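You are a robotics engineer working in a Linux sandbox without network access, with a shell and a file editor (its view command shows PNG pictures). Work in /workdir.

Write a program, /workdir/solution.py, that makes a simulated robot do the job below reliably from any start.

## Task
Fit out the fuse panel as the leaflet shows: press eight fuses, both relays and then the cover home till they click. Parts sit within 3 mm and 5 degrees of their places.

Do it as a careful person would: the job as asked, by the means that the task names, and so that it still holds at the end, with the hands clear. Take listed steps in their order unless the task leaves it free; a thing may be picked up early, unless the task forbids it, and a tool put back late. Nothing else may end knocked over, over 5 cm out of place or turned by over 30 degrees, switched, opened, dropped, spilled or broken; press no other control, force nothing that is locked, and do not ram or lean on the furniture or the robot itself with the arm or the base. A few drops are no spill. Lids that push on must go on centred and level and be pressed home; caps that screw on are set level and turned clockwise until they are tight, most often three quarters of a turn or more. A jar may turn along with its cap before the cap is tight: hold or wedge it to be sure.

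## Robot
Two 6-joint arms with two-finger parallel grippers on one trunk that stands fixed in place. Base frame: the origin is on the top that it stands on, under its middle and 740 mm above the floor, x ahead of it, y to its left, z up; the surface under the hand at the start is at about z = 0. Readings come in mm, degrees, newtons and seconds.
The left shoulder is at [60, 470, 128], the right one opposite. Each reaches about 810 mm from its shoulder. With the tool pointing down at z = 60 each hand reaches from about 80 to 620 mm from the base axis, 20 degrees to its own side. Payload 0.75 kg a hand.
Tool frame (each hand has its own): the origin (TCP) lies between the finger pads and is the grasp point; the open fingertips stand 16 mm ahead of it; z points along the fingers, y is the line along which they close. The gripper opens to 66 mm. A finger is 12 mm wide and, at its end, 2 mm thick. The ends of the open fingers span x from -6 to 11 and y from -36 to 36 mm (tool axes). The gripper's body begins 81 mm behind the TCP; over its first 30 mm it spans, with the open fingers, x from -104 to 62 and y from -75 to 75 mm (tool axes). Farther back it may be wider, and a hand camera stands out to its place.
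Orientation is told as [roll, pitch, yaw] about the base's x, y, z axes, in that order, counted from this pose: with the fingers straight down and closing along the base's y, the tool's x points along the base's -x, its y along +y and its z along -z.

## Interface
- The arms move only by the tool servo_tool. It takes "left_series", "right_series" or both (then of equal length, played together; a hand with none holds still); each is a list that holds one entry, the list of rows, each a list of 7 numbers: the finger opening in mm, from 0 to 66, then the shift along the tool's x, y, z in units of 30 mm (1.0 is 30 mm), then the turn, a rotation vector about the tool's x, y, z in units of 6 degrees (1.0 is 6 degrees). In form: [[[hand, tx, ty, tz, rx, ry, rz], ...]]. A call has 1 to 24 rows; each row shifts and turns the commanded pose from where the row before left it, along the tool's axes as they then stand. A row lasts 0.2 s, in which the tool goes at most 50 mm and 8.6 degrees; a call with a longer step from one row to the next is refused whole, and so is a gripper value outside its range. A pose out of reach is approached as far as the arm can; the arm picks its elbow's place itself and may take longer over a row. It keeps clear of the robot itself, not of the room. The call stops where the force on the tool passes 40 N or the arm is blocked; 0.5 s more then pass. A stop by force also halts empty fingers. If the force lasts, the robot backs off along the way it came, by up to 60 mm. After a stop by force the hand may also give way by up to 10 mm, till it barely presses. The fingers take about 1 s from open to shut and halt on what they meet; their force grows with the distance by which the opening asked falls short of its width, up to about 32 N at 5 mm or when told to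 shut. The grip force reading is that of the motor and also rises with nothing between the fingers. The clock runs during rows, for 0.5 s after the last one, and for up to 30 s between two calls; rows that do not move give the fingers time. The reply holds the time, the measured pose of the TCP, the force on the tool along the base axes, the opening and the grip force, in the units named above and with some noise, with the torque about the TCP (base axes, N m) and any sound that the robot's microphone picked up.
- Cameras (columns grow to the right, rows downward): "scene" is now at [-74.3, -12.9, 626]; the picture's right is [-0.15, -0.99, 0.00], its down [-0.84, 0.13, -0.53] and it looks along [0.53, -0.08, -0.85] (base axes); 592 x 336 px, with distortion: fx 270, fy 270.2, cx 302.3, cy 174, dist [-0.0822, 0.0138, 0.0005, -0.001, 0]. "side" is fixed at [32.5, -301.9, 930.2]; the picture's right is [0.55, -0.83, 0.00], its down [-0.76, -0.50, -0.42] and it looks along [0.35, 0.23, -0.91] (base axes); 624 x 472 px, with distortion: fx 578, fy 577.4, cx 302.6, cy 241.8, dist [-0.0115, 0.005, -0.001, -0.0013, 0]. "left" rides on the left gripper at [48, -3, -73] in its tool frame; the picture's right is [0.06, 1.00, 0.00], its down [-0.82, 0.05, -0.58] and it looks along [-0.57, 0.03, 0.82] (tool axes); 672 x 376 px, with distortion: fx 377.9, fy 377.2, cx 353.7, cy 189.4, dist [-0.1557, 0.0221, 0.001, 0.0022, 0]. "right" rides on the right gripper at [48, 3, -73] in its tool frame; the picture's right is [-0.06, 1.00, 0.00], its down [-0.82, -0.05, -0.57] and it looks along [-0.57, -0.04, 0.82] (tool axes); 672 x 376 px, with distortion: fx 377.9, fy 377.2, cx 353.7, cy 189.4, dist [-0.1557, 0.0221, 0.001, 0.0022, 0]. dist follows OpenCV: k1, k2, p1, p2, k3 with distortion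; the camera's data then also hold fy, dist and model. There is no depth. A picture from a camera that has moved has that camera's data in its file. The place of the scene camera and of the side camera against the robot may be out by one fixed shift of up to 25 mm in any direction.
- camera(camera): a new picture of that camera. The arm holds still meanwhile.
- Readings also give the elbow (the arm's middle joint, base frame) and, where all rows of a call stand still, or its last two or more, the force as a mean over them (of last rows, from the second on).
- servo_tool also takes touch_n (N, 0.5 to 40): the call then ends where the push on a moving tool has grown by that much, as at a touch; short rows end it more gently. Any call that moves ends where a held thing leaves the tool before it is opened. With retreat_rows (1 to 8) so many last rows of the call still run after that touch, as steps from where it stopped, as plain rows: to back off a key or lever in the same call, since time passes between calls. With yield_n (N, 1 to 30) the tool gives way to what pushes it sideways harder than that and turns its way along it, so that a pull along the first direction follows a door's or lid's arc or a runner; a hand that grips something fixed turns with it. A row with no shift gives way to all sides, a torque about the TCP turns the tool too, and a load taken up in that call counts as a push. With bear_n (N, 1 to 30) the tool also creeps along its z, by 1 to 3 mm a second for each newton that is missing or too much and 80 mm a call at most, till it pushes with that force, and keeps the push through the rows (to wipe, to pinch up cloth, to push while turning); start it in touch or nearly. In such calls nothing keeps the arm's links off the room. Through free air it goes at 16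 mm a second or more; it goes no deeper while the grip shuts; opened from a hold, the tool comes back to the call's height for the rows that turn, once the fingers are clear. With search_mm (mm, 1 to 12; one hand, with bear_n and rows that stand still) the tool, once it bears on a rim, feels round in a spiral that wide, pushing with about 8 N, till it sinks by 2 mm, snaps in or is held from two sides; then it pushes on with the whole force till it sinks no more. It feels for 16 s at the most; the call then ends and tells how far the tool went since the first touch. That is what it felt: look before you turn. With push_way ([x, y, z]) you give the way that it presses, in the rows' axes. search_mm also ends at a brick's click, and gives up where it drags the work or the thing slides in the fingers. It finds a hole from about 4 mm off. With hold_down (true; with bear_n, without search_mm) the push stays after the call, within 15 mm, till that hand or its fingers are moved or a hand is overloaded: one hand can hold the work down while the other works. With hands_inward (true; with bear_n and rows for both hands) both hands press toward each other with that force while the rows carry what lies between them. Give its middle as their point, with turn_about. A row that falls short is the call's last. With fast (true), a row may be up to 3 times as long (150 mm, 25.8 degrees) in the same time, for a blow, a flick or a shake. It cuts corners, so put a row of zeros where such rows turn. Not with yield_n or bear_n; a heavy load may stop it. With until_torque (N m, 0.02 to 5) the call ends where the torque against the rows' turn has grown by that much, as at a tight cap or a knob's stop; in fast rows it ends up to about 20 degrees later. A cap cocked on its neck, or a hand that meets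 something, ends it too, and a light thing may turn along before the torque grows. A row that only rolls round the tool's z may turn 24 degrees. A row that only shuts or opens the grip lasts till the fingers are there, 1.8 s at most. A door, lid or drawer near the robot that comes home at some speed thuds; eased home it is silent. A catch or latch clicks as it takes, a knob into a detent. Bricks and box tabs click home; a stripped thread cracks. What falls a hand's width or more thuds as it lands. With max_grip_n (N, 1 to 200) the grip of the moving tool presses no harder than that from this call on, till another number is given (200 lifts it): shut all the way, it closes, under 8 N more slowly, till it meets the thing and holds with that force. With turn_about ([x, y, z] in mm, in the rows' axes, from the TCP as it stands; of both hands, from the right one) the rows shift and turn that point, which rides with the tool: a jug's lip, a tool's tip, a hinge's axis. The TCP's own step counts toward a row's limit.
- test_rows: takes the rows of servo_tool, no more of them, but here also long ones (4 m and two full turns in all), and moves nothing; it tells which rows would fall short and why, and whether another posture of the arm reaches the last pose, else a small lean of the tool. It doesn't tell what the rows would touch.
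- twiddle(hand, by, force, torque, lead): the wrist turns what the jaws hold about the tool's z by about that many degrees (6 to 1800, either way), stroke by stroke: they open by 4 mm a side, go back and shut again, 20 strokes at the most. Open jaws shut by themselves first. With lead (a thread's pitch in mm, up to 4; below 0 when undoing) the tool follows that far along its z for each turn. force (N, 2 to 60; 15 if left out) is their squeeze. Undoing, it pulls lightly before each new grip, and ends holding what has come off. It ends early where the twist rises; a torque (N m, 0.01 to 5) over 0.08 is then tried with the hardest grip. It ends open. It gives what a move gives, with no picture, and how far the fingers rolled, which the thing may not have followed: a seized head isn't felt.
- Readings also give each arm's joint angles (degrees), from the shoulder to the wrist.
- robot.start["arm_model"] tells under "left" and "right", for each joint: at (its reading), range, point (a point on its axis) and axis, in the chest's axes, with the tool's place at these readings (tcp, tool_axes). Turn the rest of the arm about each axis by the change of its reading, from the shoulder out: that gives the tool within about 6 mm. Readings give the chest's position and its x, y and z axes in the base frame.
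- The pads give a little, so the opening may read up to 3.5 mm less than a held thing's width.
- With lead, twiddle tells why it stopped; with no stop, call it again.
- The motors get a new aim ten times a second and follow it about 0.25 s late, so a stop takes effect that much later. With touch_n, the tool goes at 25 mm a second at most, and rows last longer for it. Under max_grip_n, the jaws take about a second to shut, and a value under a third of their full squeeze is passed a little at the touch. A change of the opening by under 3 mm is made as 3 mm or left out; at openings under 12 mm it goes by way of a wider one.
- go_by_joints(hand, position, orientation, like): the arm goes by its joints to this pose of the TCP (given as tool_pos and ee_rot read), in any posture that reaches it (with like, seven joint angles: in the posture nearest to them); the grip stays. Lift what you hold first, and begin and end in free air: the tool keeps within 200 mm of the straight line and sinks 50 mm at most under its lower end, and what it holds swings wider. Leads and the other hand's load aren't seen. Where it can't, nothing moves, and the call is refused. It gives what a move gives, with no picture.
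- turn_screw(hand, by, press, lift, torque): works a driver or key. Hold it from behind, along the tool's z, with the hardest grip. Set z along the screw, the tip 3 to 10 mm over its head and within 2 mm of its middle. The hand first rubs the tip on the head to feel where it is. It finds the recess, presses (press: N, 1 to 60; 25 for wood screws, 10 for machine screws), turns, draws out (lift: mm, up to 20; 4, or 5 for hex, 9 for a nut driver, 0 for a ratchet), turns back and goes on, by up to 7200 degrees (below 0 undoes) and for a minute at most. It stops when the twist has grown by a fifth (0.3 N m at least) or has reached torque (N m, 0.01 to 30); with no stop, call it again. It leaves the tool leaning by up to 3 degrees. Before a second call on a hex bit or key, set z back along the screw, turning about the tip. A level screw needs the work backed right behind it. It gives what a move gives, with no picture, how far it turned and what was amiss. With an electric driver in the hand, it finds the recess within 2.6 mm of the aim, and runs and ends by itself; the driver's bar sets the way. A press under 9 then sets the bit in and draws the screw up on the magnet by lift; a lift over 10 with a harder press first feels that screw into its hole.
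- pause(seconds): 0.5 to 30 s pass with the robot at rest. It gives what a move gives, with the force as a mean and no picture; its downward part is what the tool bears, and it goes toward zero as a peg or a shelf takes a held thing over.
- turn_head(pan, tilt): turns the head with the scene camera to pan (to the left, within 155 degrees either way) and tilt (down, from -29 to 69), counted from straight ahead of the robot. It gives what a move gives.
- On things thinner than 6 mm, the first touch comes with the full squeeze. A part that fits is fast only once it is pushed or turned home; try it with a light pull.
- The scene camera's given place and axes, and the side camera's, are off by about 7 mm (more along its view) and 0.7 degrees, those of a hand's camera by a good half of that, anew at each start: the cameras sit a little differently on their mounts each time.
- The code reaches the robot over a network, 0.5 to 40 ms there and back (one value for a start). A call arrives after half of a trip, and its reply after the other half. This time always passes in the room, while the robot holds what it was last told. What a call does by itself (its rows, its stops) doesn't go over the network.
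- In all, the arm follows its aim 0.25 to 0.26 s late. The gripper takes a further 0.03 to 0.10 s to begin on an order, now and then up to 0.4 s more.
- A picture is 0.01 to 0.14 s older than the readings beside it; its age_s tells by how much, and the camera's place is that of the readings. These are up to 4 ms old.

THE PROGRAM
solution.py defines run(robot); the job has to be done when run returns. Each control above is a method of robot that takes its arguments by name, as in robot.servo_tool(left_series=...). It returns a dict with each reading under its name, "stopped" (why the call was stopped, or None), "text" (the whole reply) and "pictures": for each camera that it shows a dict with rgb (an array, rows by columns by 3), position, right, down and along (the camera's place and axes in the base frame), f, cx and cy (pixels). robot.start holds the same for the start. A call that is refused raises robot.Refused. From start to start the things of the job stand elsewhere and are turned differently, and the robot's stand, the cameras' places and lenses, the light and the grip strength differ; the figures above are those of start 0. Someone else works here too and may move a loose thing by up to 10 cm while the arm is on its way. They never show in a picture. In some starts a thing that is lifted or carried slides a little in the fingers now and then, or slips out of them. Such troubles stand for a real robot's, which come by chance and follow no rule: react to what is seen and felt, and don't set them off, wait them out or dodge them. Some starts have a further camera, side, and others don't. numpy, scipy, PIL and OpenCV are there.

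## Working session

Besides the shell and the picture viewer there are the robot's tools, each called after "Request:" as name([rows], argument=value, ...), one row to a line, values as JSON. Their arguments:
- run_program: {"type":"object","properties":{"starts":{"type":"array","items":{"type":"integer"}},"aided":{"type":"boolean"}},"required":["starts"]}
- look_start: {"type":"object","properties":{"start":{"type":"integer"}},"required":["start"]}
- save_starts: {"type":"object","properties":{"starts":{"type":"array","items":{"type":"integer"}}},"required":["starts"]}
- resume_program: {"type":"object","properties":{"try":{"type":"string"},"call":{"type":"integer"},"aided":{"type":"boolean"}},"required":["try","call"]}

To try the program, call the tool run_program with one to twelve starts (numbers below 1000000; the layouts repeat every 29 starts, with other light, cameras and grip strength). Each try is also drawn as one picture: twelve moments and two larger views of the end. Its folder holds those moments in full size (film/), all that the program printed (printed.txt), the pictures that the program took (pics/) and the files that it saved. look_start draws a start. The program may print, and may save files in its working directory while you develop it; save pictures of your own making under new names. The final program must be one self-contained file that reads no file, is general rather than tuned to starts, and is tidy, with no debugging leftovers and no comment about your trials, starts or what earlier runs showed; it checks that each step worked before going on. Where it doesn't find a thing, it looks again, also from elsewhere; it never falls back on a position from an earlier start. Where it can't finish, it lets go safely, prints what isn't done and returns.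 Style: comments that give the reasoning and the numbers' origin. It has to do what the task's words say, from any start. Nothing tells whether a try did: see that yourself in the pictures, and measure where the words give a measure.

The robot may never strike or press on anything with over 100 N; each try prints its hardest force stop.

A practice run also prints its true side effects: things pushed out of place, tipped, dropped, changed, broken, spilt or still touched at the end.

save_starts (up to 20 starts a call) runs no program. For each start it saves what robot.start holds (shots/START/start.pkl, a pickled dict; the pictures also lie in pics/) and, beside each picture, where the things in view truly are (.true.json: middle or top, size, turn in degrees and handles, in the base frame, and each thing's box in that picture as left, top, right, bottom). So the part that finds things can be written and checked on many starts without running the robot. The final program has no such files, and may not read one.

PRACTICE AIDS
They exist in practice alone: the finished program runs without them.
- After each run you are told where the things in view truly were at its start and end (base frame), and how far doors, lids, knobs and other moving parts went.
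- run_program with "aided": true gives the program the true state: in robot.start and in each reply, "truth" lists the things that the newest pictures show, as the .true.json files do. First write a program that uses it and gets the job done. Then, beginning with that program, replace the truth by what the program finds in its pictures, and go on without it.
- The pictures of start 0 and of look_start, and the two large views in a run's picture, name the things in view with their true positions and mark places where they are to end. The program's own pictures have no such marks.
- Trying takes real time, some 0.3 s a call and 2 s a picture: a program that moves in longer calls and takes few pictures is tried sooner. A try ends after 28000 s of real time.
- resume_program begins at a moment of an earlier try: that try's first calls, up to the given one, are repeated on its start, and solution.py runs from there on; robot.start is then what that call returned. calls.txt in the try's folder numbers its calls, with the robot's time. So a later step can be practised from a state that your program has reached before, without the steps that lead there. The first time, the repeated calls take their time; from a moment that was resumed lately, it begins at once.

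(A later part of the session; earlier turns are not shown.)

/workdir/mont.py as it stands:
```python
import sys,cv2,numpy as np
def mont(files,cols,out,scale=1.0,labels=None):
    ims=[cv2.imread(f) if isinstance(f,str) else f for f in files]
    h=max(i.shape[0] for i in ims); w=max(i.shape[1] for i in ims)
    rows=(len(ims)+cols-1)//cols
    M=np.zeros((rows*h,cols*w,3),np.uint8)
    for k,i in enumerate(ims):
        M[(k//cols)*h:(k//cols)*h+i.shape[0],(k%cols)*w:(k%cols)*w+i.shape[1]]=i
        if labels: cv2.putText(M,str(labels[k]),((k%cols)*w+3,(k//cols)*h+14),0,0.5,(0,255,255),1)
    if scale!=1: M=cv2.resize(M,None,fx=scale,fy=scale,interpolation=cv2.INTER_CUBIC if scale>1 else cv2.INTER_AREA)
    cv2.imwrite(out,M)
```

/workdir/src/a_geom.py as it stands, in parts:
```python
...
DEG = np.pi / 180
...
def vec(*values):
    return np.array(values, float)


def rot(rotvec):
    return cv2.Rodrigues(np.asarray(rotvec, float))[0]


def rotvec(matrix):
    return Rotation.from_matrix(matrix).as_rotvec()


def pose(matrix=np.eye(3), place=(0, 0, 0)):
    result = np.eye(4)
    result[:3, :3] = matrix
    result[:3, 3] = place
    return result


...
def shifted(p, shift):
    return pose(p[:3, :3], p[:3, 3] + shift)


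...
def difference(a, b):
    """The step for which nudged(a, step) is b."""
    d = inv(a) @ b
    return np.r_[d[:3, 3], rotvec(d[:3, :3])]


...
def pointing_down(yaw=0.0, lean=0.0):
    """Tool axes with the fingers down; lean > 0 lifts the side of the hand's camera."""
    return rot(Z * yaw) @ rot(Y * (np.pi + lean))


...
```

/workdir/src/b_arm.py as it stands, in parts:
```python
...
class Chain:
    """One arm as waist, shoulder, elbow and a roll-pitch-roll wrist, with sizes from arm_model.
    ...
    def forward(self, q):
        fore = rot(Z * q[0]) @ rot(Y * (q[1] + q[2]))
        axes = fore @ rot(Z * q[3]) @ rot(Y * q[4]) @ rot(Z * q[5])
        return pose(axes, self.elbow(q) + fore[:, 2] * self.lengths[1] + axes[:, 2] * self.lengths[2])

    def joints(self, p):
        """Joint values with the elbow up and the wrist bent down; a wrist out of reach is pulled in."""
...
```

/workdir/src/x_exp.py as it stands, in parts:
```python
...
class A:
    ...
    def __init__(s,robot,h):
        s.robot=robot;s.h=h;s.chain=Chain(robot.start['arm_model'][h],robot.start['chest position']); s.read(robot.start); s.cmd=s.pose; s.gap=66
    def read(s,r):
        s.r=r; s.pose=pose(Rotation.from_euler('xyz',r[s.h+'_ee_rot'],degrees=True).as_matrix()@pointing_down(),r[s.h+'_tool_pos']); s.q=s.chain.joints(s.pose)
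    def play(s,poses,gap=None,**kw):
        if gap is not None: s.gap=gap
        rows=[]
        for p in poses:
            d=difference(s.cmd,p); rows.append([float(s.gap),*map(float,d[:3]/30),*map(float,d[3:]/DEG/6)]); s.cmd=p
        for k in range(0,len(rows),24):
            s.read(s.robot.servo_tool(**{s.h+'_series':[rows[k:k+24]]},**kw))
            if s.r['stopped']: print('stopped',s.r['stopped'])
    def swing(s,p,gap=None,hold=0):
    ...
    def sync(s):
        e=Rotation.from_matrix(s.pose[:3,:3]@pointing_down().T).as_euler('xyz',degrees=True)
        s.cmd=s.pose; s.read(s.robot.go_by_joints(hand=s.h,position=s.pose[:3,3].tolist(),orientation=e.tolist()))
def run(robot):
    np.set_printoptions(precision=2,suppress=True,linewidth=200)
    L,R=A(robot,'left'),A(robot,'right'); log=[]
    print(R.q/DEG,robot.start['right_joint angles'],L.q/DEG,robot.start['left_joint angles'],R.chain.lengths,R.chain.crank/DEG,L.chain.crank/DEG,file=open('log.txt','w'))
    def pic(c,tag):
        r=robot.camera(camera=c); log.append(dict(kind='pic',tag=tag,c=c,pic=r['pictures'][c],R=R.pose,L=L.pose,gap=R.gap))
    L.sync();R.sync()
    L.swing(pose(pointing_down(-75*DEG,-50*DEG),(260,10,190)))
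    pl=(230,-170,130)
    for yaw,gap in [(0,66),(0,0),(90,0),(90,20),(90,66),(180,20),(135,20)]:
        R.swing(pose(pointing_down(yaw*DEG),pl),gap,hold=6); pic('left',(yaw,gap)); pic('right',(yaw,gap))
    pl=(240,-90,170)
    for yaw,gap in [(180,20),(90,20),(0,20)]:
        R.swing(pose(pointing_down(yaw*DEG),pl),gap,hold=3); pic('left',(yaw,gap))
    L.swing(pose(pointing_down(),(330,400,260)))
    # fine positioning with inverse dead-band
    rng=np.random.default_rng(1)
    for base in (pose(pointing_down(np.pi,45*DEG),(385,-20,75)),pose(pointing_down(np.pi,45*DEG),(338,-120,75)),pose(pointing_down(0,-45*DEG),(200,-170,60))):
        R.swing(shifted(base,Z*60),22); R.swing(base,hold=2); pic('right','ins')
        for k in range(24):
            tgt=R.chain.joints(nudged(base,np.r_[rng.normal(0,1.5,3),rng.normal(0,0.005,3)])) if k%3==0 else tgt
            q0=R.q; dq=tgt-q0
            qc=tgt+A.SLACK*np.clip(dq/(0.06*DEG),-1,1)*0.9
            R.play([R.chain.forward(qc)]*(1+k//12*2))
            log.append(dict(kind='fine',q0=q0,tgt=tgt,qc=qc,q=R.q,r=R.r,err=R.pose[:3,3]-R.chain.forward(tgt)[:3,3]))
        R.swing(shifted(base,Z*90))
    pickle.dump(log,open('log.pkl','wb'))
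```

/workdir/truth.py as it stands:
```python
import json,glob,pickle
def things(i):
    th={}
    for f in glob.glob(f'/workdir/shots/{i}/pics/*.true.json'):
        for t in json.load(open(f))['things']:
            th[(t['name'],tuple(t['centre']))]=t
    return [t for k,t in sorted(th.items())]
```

```bash
cd /workdir && head -39 runs/005_start2/calls.txt | tr '\n' ';'; echo; awk '{d=$2-p; p=$2; if (d>3) print FILENAME,$0,d}' runs/004_start2/calls.txt | head; sed -n 86,93p runs/005_start4/calls.txt; ls -la runs/005_start2/printed.txt
```

```text
1 0.8 s go_by_joints;2 1.5 s go_by_joints;3 6.8 s servo_tool;4 8.8 s servo_tool;5 12.1 s servo_tool;6 12.1 s camera;7 12.1 s camera;8 15.5 s servo_tool;9 15.5 s camera;10 15.5 s camera;11 19.6 s servo_tool;12 19.7 s camera;13 19.7 s camera;14 22.2 s servo_tool;15 22.2 s camera;16 22.3 s camera;17 25.0 s servo_tool;18 25.0 s camera;19 25.0 s camera;20 29.2 s servo_tool;21 29.2 s camera;22 29.2 s camera;23 32.1 s servo_tool;24 32.2 s camera;25 32.2 s camera;26 35.1 s servo_tool;27 35.1 s camera;28 38.7 s servo_tool;29 38.7 s camera;30 42.2 s servo_tool;31 42.2 s camera;32 47.2 s servo_tool;33 52.5 s servo_tool;34 54.6 s servo_tool;35 56.0 s servo_tool;36 56.0 s camera;37 56.7 s servo_tool;38 57.5 s servo_tool;39 58.2 s servo_tool;
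runs/004_start2/calls.txt 37 32.9 s servo_tool 3.3
runs/004_start2/calls.txt 43 40.6 s servo_tool 3.4
86 104.3 s servo_tool
87 105.4 s servo_tool
88 106.6 s servo_tool
89 108.0 s servo_tool
90 110.9 s servo_tool
91 112.6 s servo_tool
92 114.1 s servo_tool
93 114.2 s camera
-rw-r--r-- 1 agent agent 0 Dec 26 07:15 runs/005_start2/printed.txt
```

View /workdir/runs/005_start2/film.png

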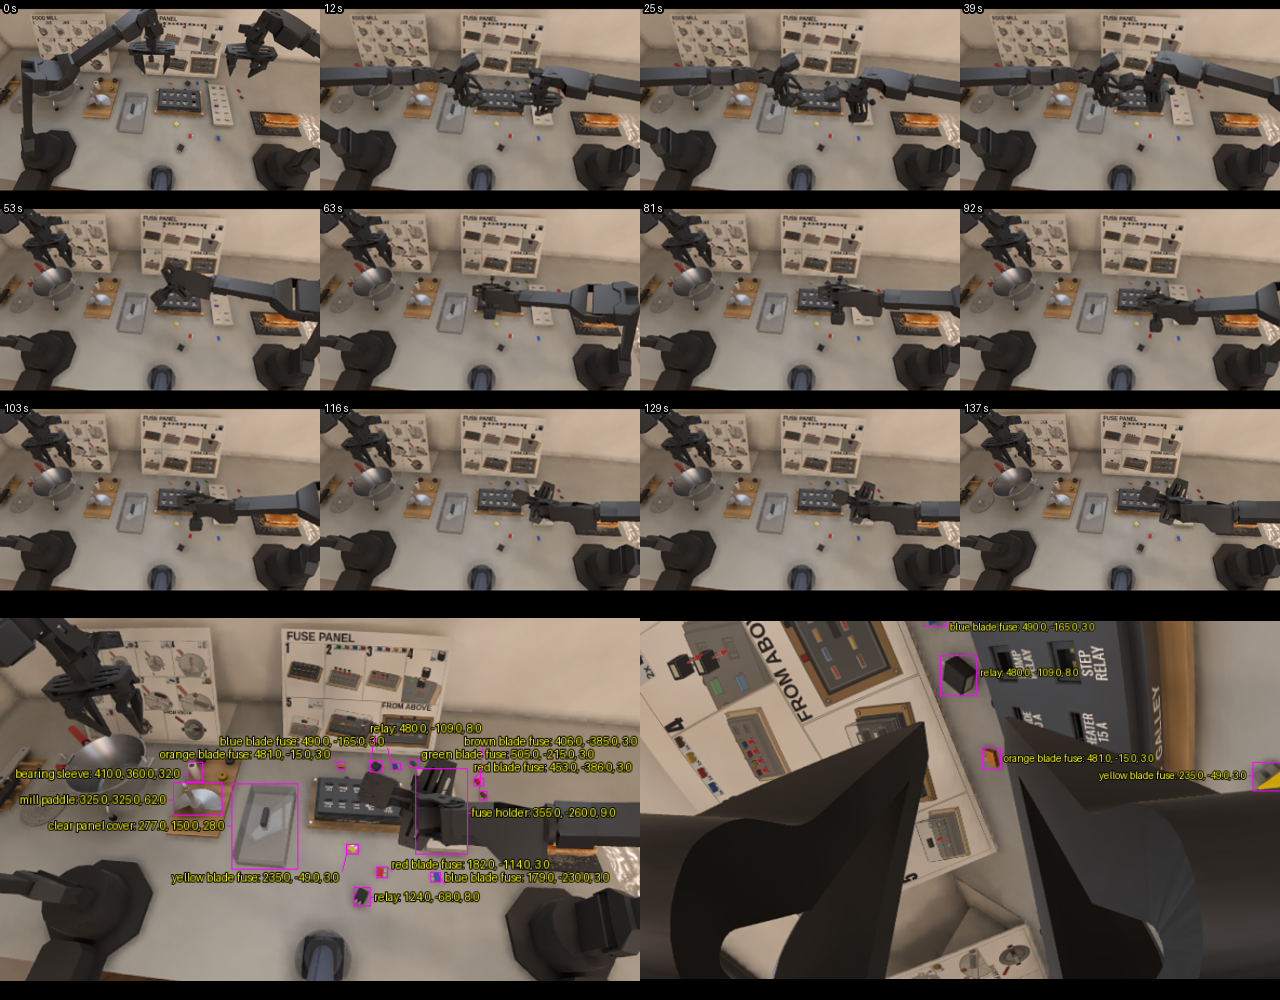

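```bash
cd /workdir && python - <<'E'
s=open('src/x_exp.py').read()
s=s[:s.index('def run(robot)')]
s=s.replace("if s.r['stopped']: print","s.texts.append(s.r['text'])\n            if s.r['stopped']: print").replace("s.robot=robot;","s.robot=robot;s.texts=[];")
open('src/x_a.py','w').write(s)
open('src/x_exp.py','w').write('''
def run(robot):
    np.set_printoptions(precision=2,suppress=True,linewidth=200)
    L,R=A(robot,'left'),A(robot,'right'); log=[]
    L.sync();R.sync()
    L.swing(pose(pointing_down(),(330,400,260)))
    b=pose(pointing_down(np.pi,45*DEG),(338,-120,165))
    R.swing(b,22)
    R.texts=[]
    R.swing(pose(pointing_down(0,-45*DEG),(200,-170,120)))
    for t in R.texts: print('\\n'.join(l for l in t.split('\\n') if not l.startswith(('left','chest','head'))))
    R.sync()
    base=pose(pointing_down(np.pi,45*DEG),(360,-60,95))
    R.swing(shifted(base,Z*60)); R.sync(); R.swing(base,hold=2)
    q0=R.chain.joints(base)
    def step(tag,q,n=1):
        R.play([R.chain.forward(q)]*n); log.append(dict(tag=tag,qc=q.copy(),q=R.q,r=R.r))
    for k in range(8): step('still',q0)
    ramp=np.r_[np.arange(0,10),np.arange(10,-10,-1),np.arange(-10,1)]
    for k in ramp: step('all',q0+k*vec(.07,.15,.12,.12,.1,.12)*DEG)
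    for j in (3,4):
        for k in ramp: step(j,q0+k*np.eye(6)[j]*0.12*DEG)
    for ax in range(3):
        for k in ramp:
            step('xyz'[ax],R.chain.joints(shifted(base,np.eye(3)[ax]*k*(0.5,0.5,1)[ax])))
    pickle.dump(log,open('log.pkl','wb'))
''')
E
cat src/a_geom.py src/b_arm.py src/x_a.py src/x_exp.py > solution.py
```

```text
(no output)
```

Request:
run_program(starts=[2])

```text
start 2: the program ran to its end; ended at 209 s after 265 calls; force stops 0; side effects: none; picture: runs/006_start2/film.png
truly, at the start (base frame, mm): red blade fuse middle [453.0, -386.0, 3.0], turned -159.0 degrees; blue blade fuse middle [179.0, -230.0, 3.0], turned 2.0 degrees; orange blade fuse middle [481.0, -15.0, 3.0], turned -98.0 degrees; green blade fuse middle [505.0, -215.0, 3.0], turned -141.0 degrees; brown blade fuse middle [406.0, -385.0, 3.0], turned 39.0 degrees; yellow blade fuse middle [235.0, -49.0, 3.0], turned -126.0 degrees; red blade fuse middle [182.0, -114.0, 3.0], turned 172.0 degrees; blue blade fuse middle [490.0, -165.0, 3.0], turned -169.0 degrees; relay middle [480.0, -109.0, 8.0], turned -129.0 degrees; relay middle [124.0, -68.0, 8.0], turned 63.0 degrees; clear panel cover middle [277.0, 150.0, 28.0], turned -1.0 degrees; purple blade fuse middle [335.0, -239.0, 18.0], turned -90.0 degrees; white blade fuse middle [263.0, -281.0, 18.0], turned -90.0 degrees; fuse holder middle [355.0, -260.0, 9.0], turned -90.0 degrees; brass crank nut middle [410.0, 290.0, 16.0], turned -90.0 degrees; leaflet middle [629.0, -60.0, 133.0], turned -90.0 degrees
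truly, at the end (base frame, mm): red blade fuse middle [453.0, -386.0, 3.0], turned -159.0 degrees; blue blade fuse middle [179.0, -230.0, 3.0], turned 2.0 degrees; orange blade fuse middle [481.0, -15.0, 3.0], turned -98.0 degrees; green blade fuse middle [505.0, -215.0, 3.0], turned -141.0 degrees; brown blade fuse middle [406.0, -385.0, 3.0], turned 39.0 degrees; yellow blade fuse middle [235.0, -49.0, 3.0], turned -126.0 degrees; red blade fuse middle [182.0, -114.0, 3.0], turned 172.0 degrees; blue blade fuse middle [490.0, -165.0, 3.0], turned -169.0 degrees; relay middle [480.0, -109.0, 8.0], turned -129.0 degrees; relay middle [124.0, -68.0, 8.0], turned 63.0 degrees; clear panel cover middle [277.0, 150.0, 28.0], turned -1.0 degrees; purple blade fuse middle [335.0, -239.0, 18.0], turned -90.0 degrees; fuse holder middle [355.0, -260.0, 9.0], turned -90.0 degrees; mill paddle middle [325.0, 325.0, 62.0], turned -90.0 degrees; bearing sleeve middle [410.0, 360.0, 32.0], turned -90.0 degrees; white blade fuse middle [263.0, -281.0, 18.0], turned -90.0 degrees
time_s: 16.1
right_tool_pos: [278.2, -130.0, 135.6]
right_ee_rot: [-40.7, 16.5, 106.8]
right_force: [2.4, 7.8, -2.5]
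right_wrist_torque: [0.17, 0.04, 0.16]
right_finger_gap: 22.4
right_grip_force: 0.0
right_joint angles: [76.7, 5.4, 0.0, 112.4, -49.4, 62.4, -12.1]
right_elbow: [80.0, -384.9, 421.0]
right hand out of reach, approached as far as the arm can: row 12 (row 12: the arm would meet the robot's body; short by 4.0 mm and 4.0 degrees)
right joints allow a turn about the tool's z of: [180.0, 0.0]
time_s: 17.8
right_tool_pos: [277.8, -153.4, 150.5]
right_ee_rot: [-43.1, -8.4, 80.4]
right_force: [1.2, 8.0, -0.1]
right_wrist_torque: [0.06, 0.02, 0.02]
right_finger_gap: 22.4
right_grip_force: 0.0
right_joint angles: [76.0, -0.1, 0.0, 116.4, -49.4, 62.4, 22.4]
right_elbow: [74.0, -413.0, 428.1]
right joints allow a turn about the tool's z of: [150.0, -190.0]
```

```bash
cd /workdir && python -c "
import pickle,numpy as np,cv2
np.set_printoptions(precision=2,suppress=True,linewidth=200)
D=np.pi/180
log=pickle.load(open(f'runs/006_start2/log.pkl','rb'))
n=len(log); W=1900; H=200
im=np.full((6*H,W,3),255,np.uint8)
q0=log[0]['qc']
for j in range(6):
    for k in range(n-1):
        for key,col in (('qc',(255,0,0)),('q',(0,0,255))):
            a=(log[k][key][j]-q0[j])/D; b=(log[k+1][key][j]-q0[j])/D
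            cv2.line(im,(int(k*W/n),int(j*H+H/2-a*55)),(int((k+1)*W/n),int(j*H+H/2-b*55)),col,1)
    cv2.line(im,(0,j*H),(W,j*H),(0,0,0))
cv2.imwrite('v/e4.png',im)
for l in log[:10]: print((l['q']-q0)/D,l['r']['right_joint angles'],l['r']['right_tool_pos'])
"
```

```text
[ 0.07  0.38  0.06  0.18  0.06 -0.05] [68.9, 24.2, 0.0, 94.6, -52.6, 55.9, -82.4] [359.0, -60.4, 91.1]
[ 0.06  0.39  0.1   0.15  0.02 -0.  ] [68.9, 24.2, 0.0, 94.6, -52.6, 55.9, -82.4] [359.0, -60.5, 90.8]
[ 0.06  0.38  0.19  0.1  -0.1   0.01] [68.9, 24.2, 0.0, 94.6, -52.6, 55.9, -82.4] [358.9, -60.5, 90.5]
[ 0.03  0.39  0.17  0.22 -0.12 -0.1 ] [68.9, 24.2, 0.0, 94.7, -52.6, 55.9, -82.4] [358.9, -60.5, 90.3]
[ 0.06  0.44  0.12  0.24 -0.01 -0.08] [68.9, 24.2, 0.0, 94.7, -52.6, 55.9, -82.4] [358.8, -60.6, 90.1]
[ 0.02  0.38  0.22  0.21 -0.05 -0.06] [68.9, 24.2, 0.0, 94.7, -52.6, 55.9, -82.4] [358.9, -61.0, 90.1]
[ 0.01  0.35  0.32  0.16 -0.18 -0.07] [68.9, 24.2, 0.0, 94.7, -52.6, 55.9, -82.4] [358.9, -61.1, 89.9]
[ 0.04  0.4   0.25  0.19 -0.05 -0.08] [68.9, 24.2, 0.0, 94.7, -52.6, 55.9, -82.4] [358.8, -61.1, 89.8]
[ 0.03  0.41  0.29  0.17 -0.08 -0.04] [68.9, 24.2, 0.0, 94.8, -52.6, 55.9, -82.4] [358.8, -61.2, 89.6]
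[ 0.05  0.46  0.35  0.49 -0.03 -0.  ] [68.9, 24.2, 0.0, 94.9, -52.4, 55.9, -82.3] [357.9, -61.7, 88.2]
```

View /workdir/v/e4.png

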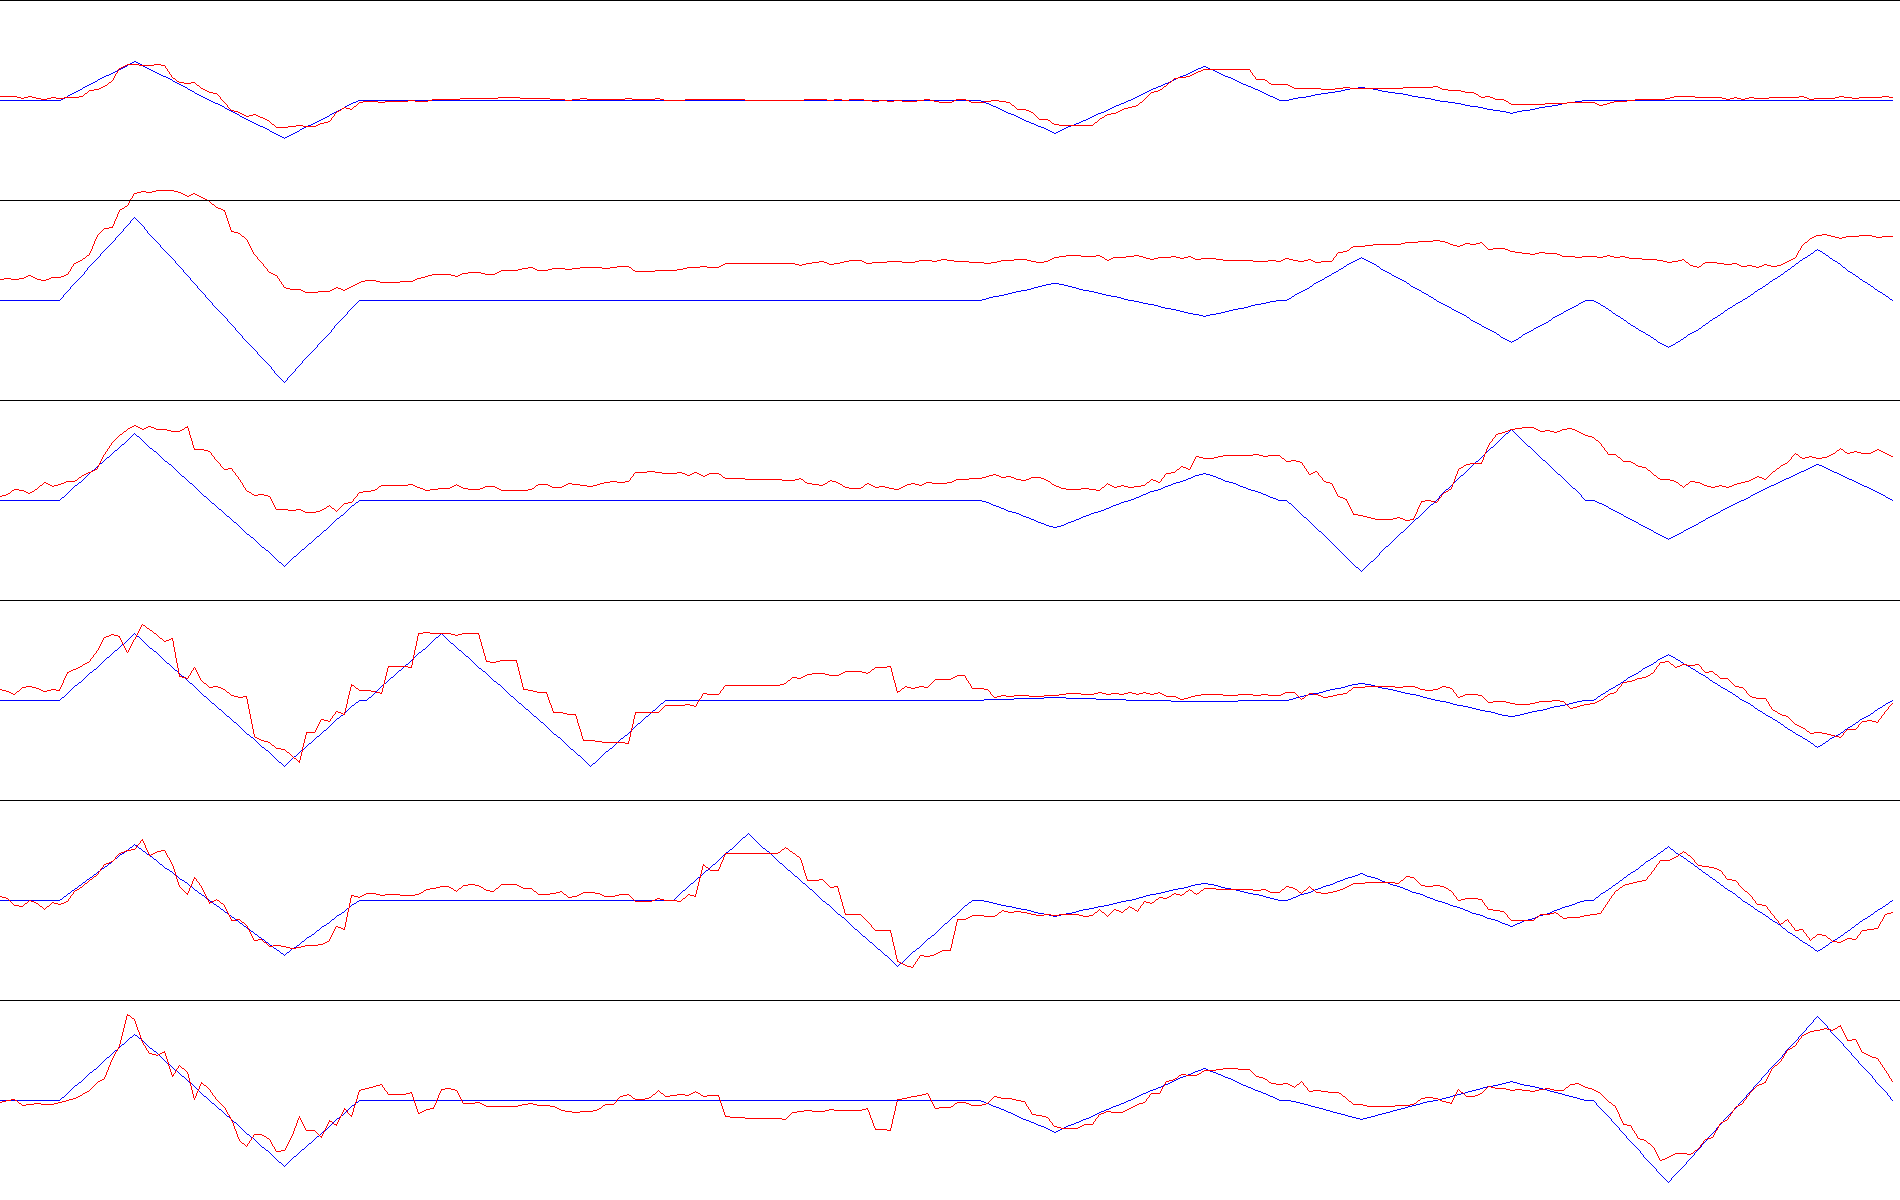

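```bash
cd /workdir && cat > /tmp/t.py <<'E'
exec(open('/workdir/src/a_geom.py').read()); exec(open('/workdir/src/b_arm.py').read())
import pickle
np.set_printoptions(precision=2,suppress=True,linewidth=200)
s=pickle.load(open('/workdir/shots/2/start.pkl','rb'))
c=Chain(s['arm_model']['right'],s['chest position'])
log=pickle.load(open(f'runs/006_start2/log.pkl','rb'))
n=len(log); W=1900; H=200
im=np.full((6*H,W,3),255,np.uint8)
p0=c.forward(log[0]['qc'])
def v(q):
    p=c.forward(q); return np.r_[p[:3,3]-p0[:3,3],rotvec(p[:3,:3]@p0[:3,:3].T)/DEG]
C=np.array([v(l['qc']) for l in log]); Q=np.array([v(l['q']) for l in log])
F=np.array([l['r']['right_force'] for l in log])
for j in range(6):
    for k in range(n-1):
        for A,col in ((C,(255,0,0)),(Q,(0,0,255)),(F,(0,160,0))):
            if A is F and j>2: continue
            sc=(12,12,6,50,50,50)[j] if A is not F else 8
            cv2.line(im,(int(k*W/n),int(j*H+H/2-A[k,j]*sc)),(int((k+1)*W/n),int(j*H+H/2-A[k+1,j]*sc)),col,1)
    cv2.line(im,(0,j*H),(W,j*H),(0,0,0))
cv2.imwrite('v/e4.png',im)
E
python /tmp/t.py
```

```text
(no output)
```

View /workdir/v/e4.png

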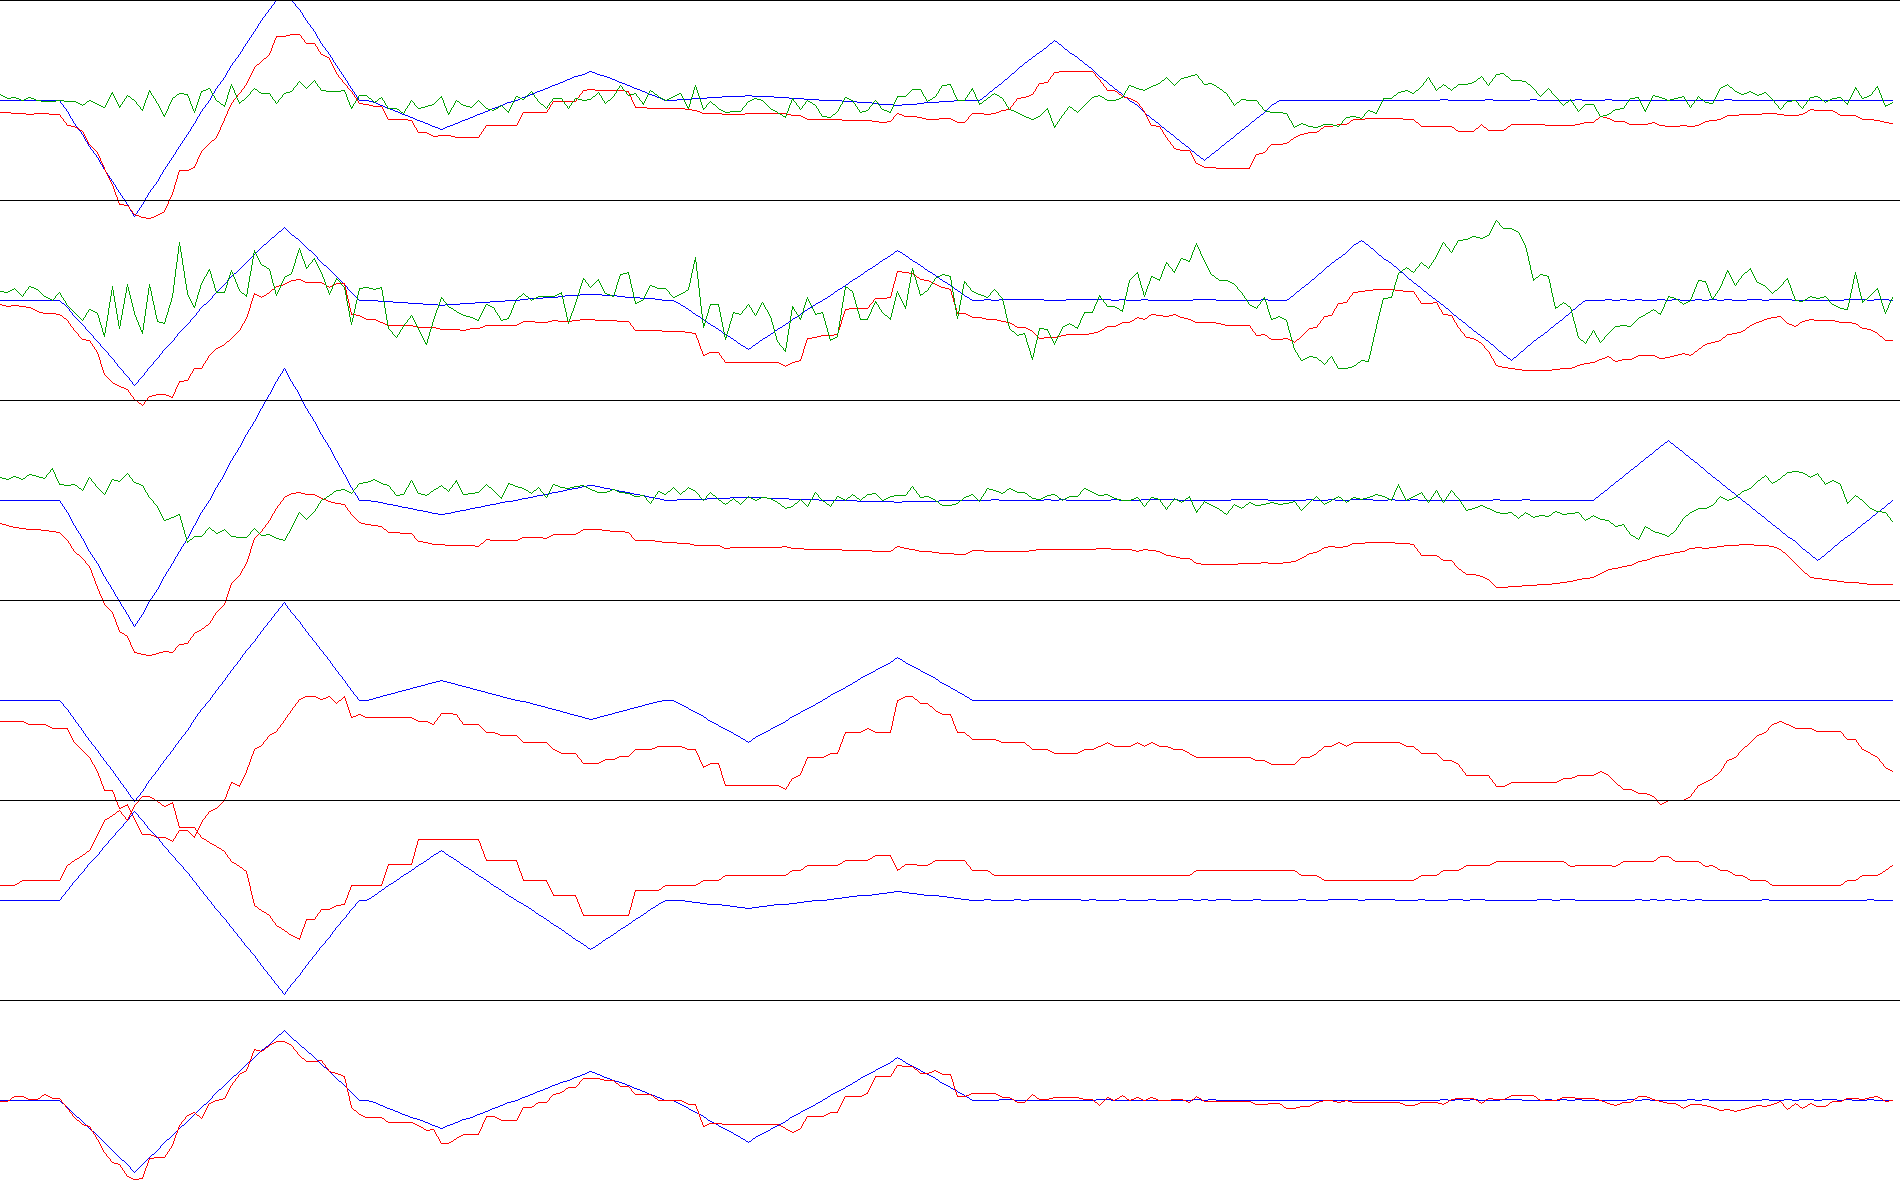

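```bash
cd /workdir && cat > src/x_exp.py <<'E'

def run(robot):
    import time
    np.set_printoptions(precision=2,suppress=True,linewidth=200)
    L,R=A(robot,'left'),A(robot,'right'); log=[]
    L.sync();R.sync()
    L.swing(pose(pointing_down(),(330,400,260)))
    def test(poses):
        rows=[];c=R.cmd
        for p in poses:
            d=difference(c,p); rows.append([22.,*map(float,d[:3]/30),*map(float,d[3:]/DEG/6)]); c=p
        return robot.test_rows(right_series=[rows])
    R.swing(pose(pointing_down(),(330,-200,200)),22); R.sync()
    first=0
    for z in (8,60,130):
      for name,M in [('down%d'%y,pointing_down(y*DEG)) for y in (0,45,90,135,180,-45)]+[('pick',pointing_down(0,-45*DEG))]+[('roll%d'%r,pointing_down(0,-45*DEG)@rot(Z*r*DEG)) for r in (-45,-90,-135)]:
        for y in (0,-70,-140,-210):
            mid=pose(M,(400,y,z))
            P=[pose(rot(rotvec(M@R.cmd[:3,:3].T)/2)@R.cmd[:3,:3],(380,-150,150)),mid]+[pose(M,(x,y,z)) for x in range(380,59,-20)]
            r=test(P)
            log.append((name,y,z,r['text']))
            if first<3: print(r.keys(),r['text']); first+=1
    pickle.dump(log,open('log.pkl','wb'))
E
cat src/a_geom.py src/b_arm.py src/x_a.py src/x_exp.py > solution.py
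```

```text
(no output)
```

Request:
run_program(starts=[2])

```text
start 2: the program ran to its end; ended at 10 s after 125 calls; force stops 0; side effects: none; picture: runs/007_start2/film.png
truly, at the start (base frame, mm): red blade fuse middle [453.0, -386.0, 3.0], turned -159.0 degrees; blue blade fuse middle [179.0, -230.0, 3.0], turned 2.0 degrees; orange blade fuse middle [481.0, -15.0, 3.0], turned -98.0 degrees; green blade fuse middle [505.0, -215.0, 3.0], turned -141.0 degrees; brown blade fuse middle [406.0, -385.0, 3.0], turned 39.0 degrees; yellow blade fuse middle [235.0, -49.0, 3.0], turned -126.0 degrees; red blade fuse middle [182.0, -114.0, 3.0], turned 172.0 degrees; blue blade fuse middle [490.0, -165.0, 3.0], turned -169.0 degrees; relay middle [480.0, -109.0, 8.0], turned -129.0 degrees; relay middle [124.0, -68.0, 8.0], turned 63.0 degrees; clear panel cover middle [277.0, 150.0, 28.0], turned -1.0 degrees; purple blade fuse middle [335.0, -239.0, 18.0], turned -90.0 degrees; white blade fuse middle [263.0, -281.0, 18.0], turned -90.0 degrees; fuse holder middle [355.0, -260.0, 9.0], turned -90.0 degrees; brass crank nut middle [410.0, 290.0, 16.0], turned -90.0 degrees; leaflet middle [629.0, -60.0, 133.0], turned -90.0 degrees
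truly, at the end (base frame, mm): red blade fuse middle [453.0, -386.0, 3.0], turned -159.0 degrees; blue blade fuse middle [179.0, -230.0, 3.0], turned 2.0 degrees; orange blade fuse middle [481.0, -15.0, 3.0], turned -98.0 degrees; green blade fuse middle [505.0, -215.0, 3.0], turned -141.0 degrees; brown blade fuse middle [406.0, -385.0, 3.0], turned 39.0 degrees; yellow blade fuse middle [235.0, -49.0, 3.0], turned -126.0 degrees; red blade fuse middle [182.0, -114.0, 3.0], turned 172.0 degrees; blue blade fuse middle [490.0, -165.0, 3.0], turned -169.0 degrees; relay middle [480.0, -109.0, 8.0], turned -129.0 degrees; relay middle [124.0, -68.0, 8.0], turned 63.0 degrees; clear panel cover middle [277.0, 150.0, 28.0], turned -1.0 degrees; purple blade fuse middle [335.0, -239.0, 18.0], turned -90.0 degrees; fuse holder middle [355.0, -260.0, 9.0], turned -90.0 degrees; white blade fuse middle [263.0, -281.0, 18.0], turned -90.0 degrees; mill paddle middle [325.0, 325.0, 62.0], turned -90.0 degrees; bearing sleeve middle [410.0, 360.0, 32.0], turned -90.0 degrees
dict_keys(['stopped', 'text', 'right hand would fall short', 'pictures']) right hand would fall short: row 14, 15, 16, 17, 18, 19 (row 14: the arm would meet the robot's body; short by 10.0 mm and 0.0 degrees; no clear posture reaches the last pose from here)
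dict_keys(['stopped', 'text', 'right hand would fall short', 'pictures']) right hand would fall short: row 15, 16, 17, 18, 19 (row 15: the arm would meet the robot's body; short by 14.0 mm and 0.0 degrees; no clear posture reaches the last pose from here; it does with the tool turned by [0.0, 30.0, 0.0] degrees about the base axes)
dict_keys(['stopped', 'text', 'right hand would fall short', 'pictures']) right hand would fall short: row 16, 17, 18, 19 (row 16: the arm would meet the robot's body; short by 18.0 mm and 0.0 degrees; no clear posture reaches the last pose from here; it does with the tool turned by [0.0, 30.0, 0.0] degrees about the base axes)
```

```bash
cd /workdir && python -c "
import pickle,re
log=pickle.load(open('runs/007_start2/log.pkl','rb'))
T={}
for n,y,z,t in log:
    m=re.search(r'\(row (\d+): ([^;]*); short by ([\d.]+)',t)
    if m:
        r=int(m[1]); x=380-(r-3)*20+float(m[3]); w='body' if 'body' in m[2] else m[2][:25]
        s='%4d %-8s'%(x,w) if r>2 else 'row%d %s'%(r,w)
    else: s='ok  '+t[:8]
    T.setdefault((z,n),[]).append(s)
print('y=0,-70,-140,-210')
for k,v in T.items(): print(k,' | '.join(v))
"
```

```text
y=0,-70,-140,-210
(8, 'down0')  170 body     |  154 body     |  138 body     |  122 body    
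(8, 'down45')  170 body     |  153 body     |  137 body     |  121 body    
(8, 'down90')  170 body     |  154 body     |  138 body     |  121 body    
(8, 'down135')  170 body     |  154 body     |  137 body     |  119 body    
(8, 'down180') row2 joint 6 at its end (1 is  | row2 joint 6 at its end (1 is  | row2 joint 6 at its end (1 is  | row2 joint 6 at its end (1 is 
(8, 'down-45')  170 body     |  153 body     |  137 body     |  121 body    
(8, 'pick')  311 body     |  295 body     |  279 body     |  262 body    
(8, 'roll-45')  313 body     |  295 body     |  279 body     |  262 body    
(8, 'roll-90')  310 body     |  294 body     |  277 body     |  262 body    
(8, 'roll-135')  311 body     |  295 body     |  279 body     |  263 body    
(60, 'down0')  170 body     |  153 body     |  137 body     |  122 body    
(60, 'down45')  169 body     |  153 body     |  137 body     |  121 body    
(60, 'down90')  170 body     |  154 body     |  138 body     |  121 body    
(60, 'down135')  170 body     |  154 body     |  138 body     |  119 body    
(60, 'down180') row2 joint 6 at its end (1 is  | row2 joint 6 at its end (1 is  | row2 joint 6 at its end (1 is  | row2 joint 6 at its end (1 is 
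(60, 'down-45')  169 body     |  153 body     |  137 body     |  121 body    
(60, 'pick')  311 body     |  295 body     |  279 body     |  263 body    
(60, 'roll-45')  311 body     |  295 body     |  279 body     |  262 body    
(60, 'roll-90')  310 body     |  294 body     |  277 body     |  262 body    
(60, 'roll-135')  311 body     |  295 body     |  279 body     |  263 body    
(130, 'down0') row2 the arm is stretched |  152 body     |  136 body     |  120 body    
(130, 'down45') row2 the arm is stretched |  153 body     |  137 body     |  121 body    
(130, 'down90') row2 the arm is stretched |  154 body     |  138 body     |  121 body    
(130, 'down135') row2 the arm is stretched |  154 body     |  137 body     |  119 body    
(130, 'down180') row2 joint 6 at its end (1 is  | row2 joint 6 at its end (1 is  | row2 joint 6 at its end (1 is  | row2 joint 6 at its end (1 is 
(130, 'down-45') row2 the arm is stretched |  153 body     |  137 body     |  121 body    
(130, 'pick')  311 body     |  295 body     |  279 body     |  263 body    
(130, 'roll-45')  311 body     |  295 body     |  279 body     |  262 body    
(130, 'roll-90')  310 body     |  294 body     |  277 body     |  262 body    
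(130, 'roll-135')  311 body     |  295 body     |  279 body     |  263 body    
```

```bash
cd /workdir && python -c "
import pickle,cv2,numpy as np
from mont import mont
log=pickle.load(open('runs/005_start2/log.pkl','rb'))
P=[l for l in log if l['kind']=='pic']
R=[l for l in P if l['c']=='right']; L=[l for l in P if l['c']=='left']
def crop(l,x,y,w,h,s):
    im=l['pic']['rgb'][y:y+h,x:x+w,::-1]; im=(255*(im/255.)**0.6).astype(np.uint8)
    im=cv2.resize(im,None,fx=s,fy=s,interpolation=cv2.INTER_CUBIC)
    for u in range(x//10*10+10,x+w,10): cv2.line(im,(int((u-x+.5)*s),0),(int((u-x+.5)*s),6),(0,0,255)); cv2.putText(im,str(u),(int((u-x)*s)-10,18),0,0.35,(0,0,255))
    for v in range(y//10*10+10,y+h,10): cv2.line(im,(0,int((v-y+.5)*s)),(6,int((v-y+.5)*s)),(0,0,255)); cv2.putText(im,str(v),(8,int((v-y)*s)+6),0,0.35,(0,0,255))
    return im
ims=[crop(R[1],280,85,130,110,5),crop(R[5],280,85,130,110,5),crop(R[4],430,85,130,110,5),crop(L[7],180,90,130,110,5),crop(L[8],180,90,130,110,5),crop(L[9],170,90,130,110,5)]
mont(ims,3,'v/e5.png')
import glob
W=[]
for i in range(29):
    s=pickle.load(open(f'shots/{i}/start.pkl','rb')); W.append((s['right_joint angles'][0],s['left_joint angles'][0]))
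print(np.array(W).max(0),np.array(W).min(0))
from truth import things
print([[t['centre'][1]+200 for t in things(i) if t['name']=='fuse holder'][0] for i in range(29)])
"
```

```text
[50.7 64. ] [ 2.  -0.1]Traceback (most recent call last):
  File "<string>", line 21, in <module>
    print([[t['centre'][1]+200 for t in things(i) if t['name']=='fuse holder'][0] for i in range(29)])
           ~~~~~~~~~~~~~~~~~~~~~~~~~~~~~~~~~~~~~~~~~~~~~~~~~~~~~~~~~~~~~~~~~~~^^^
IndexError: list index out of range
```

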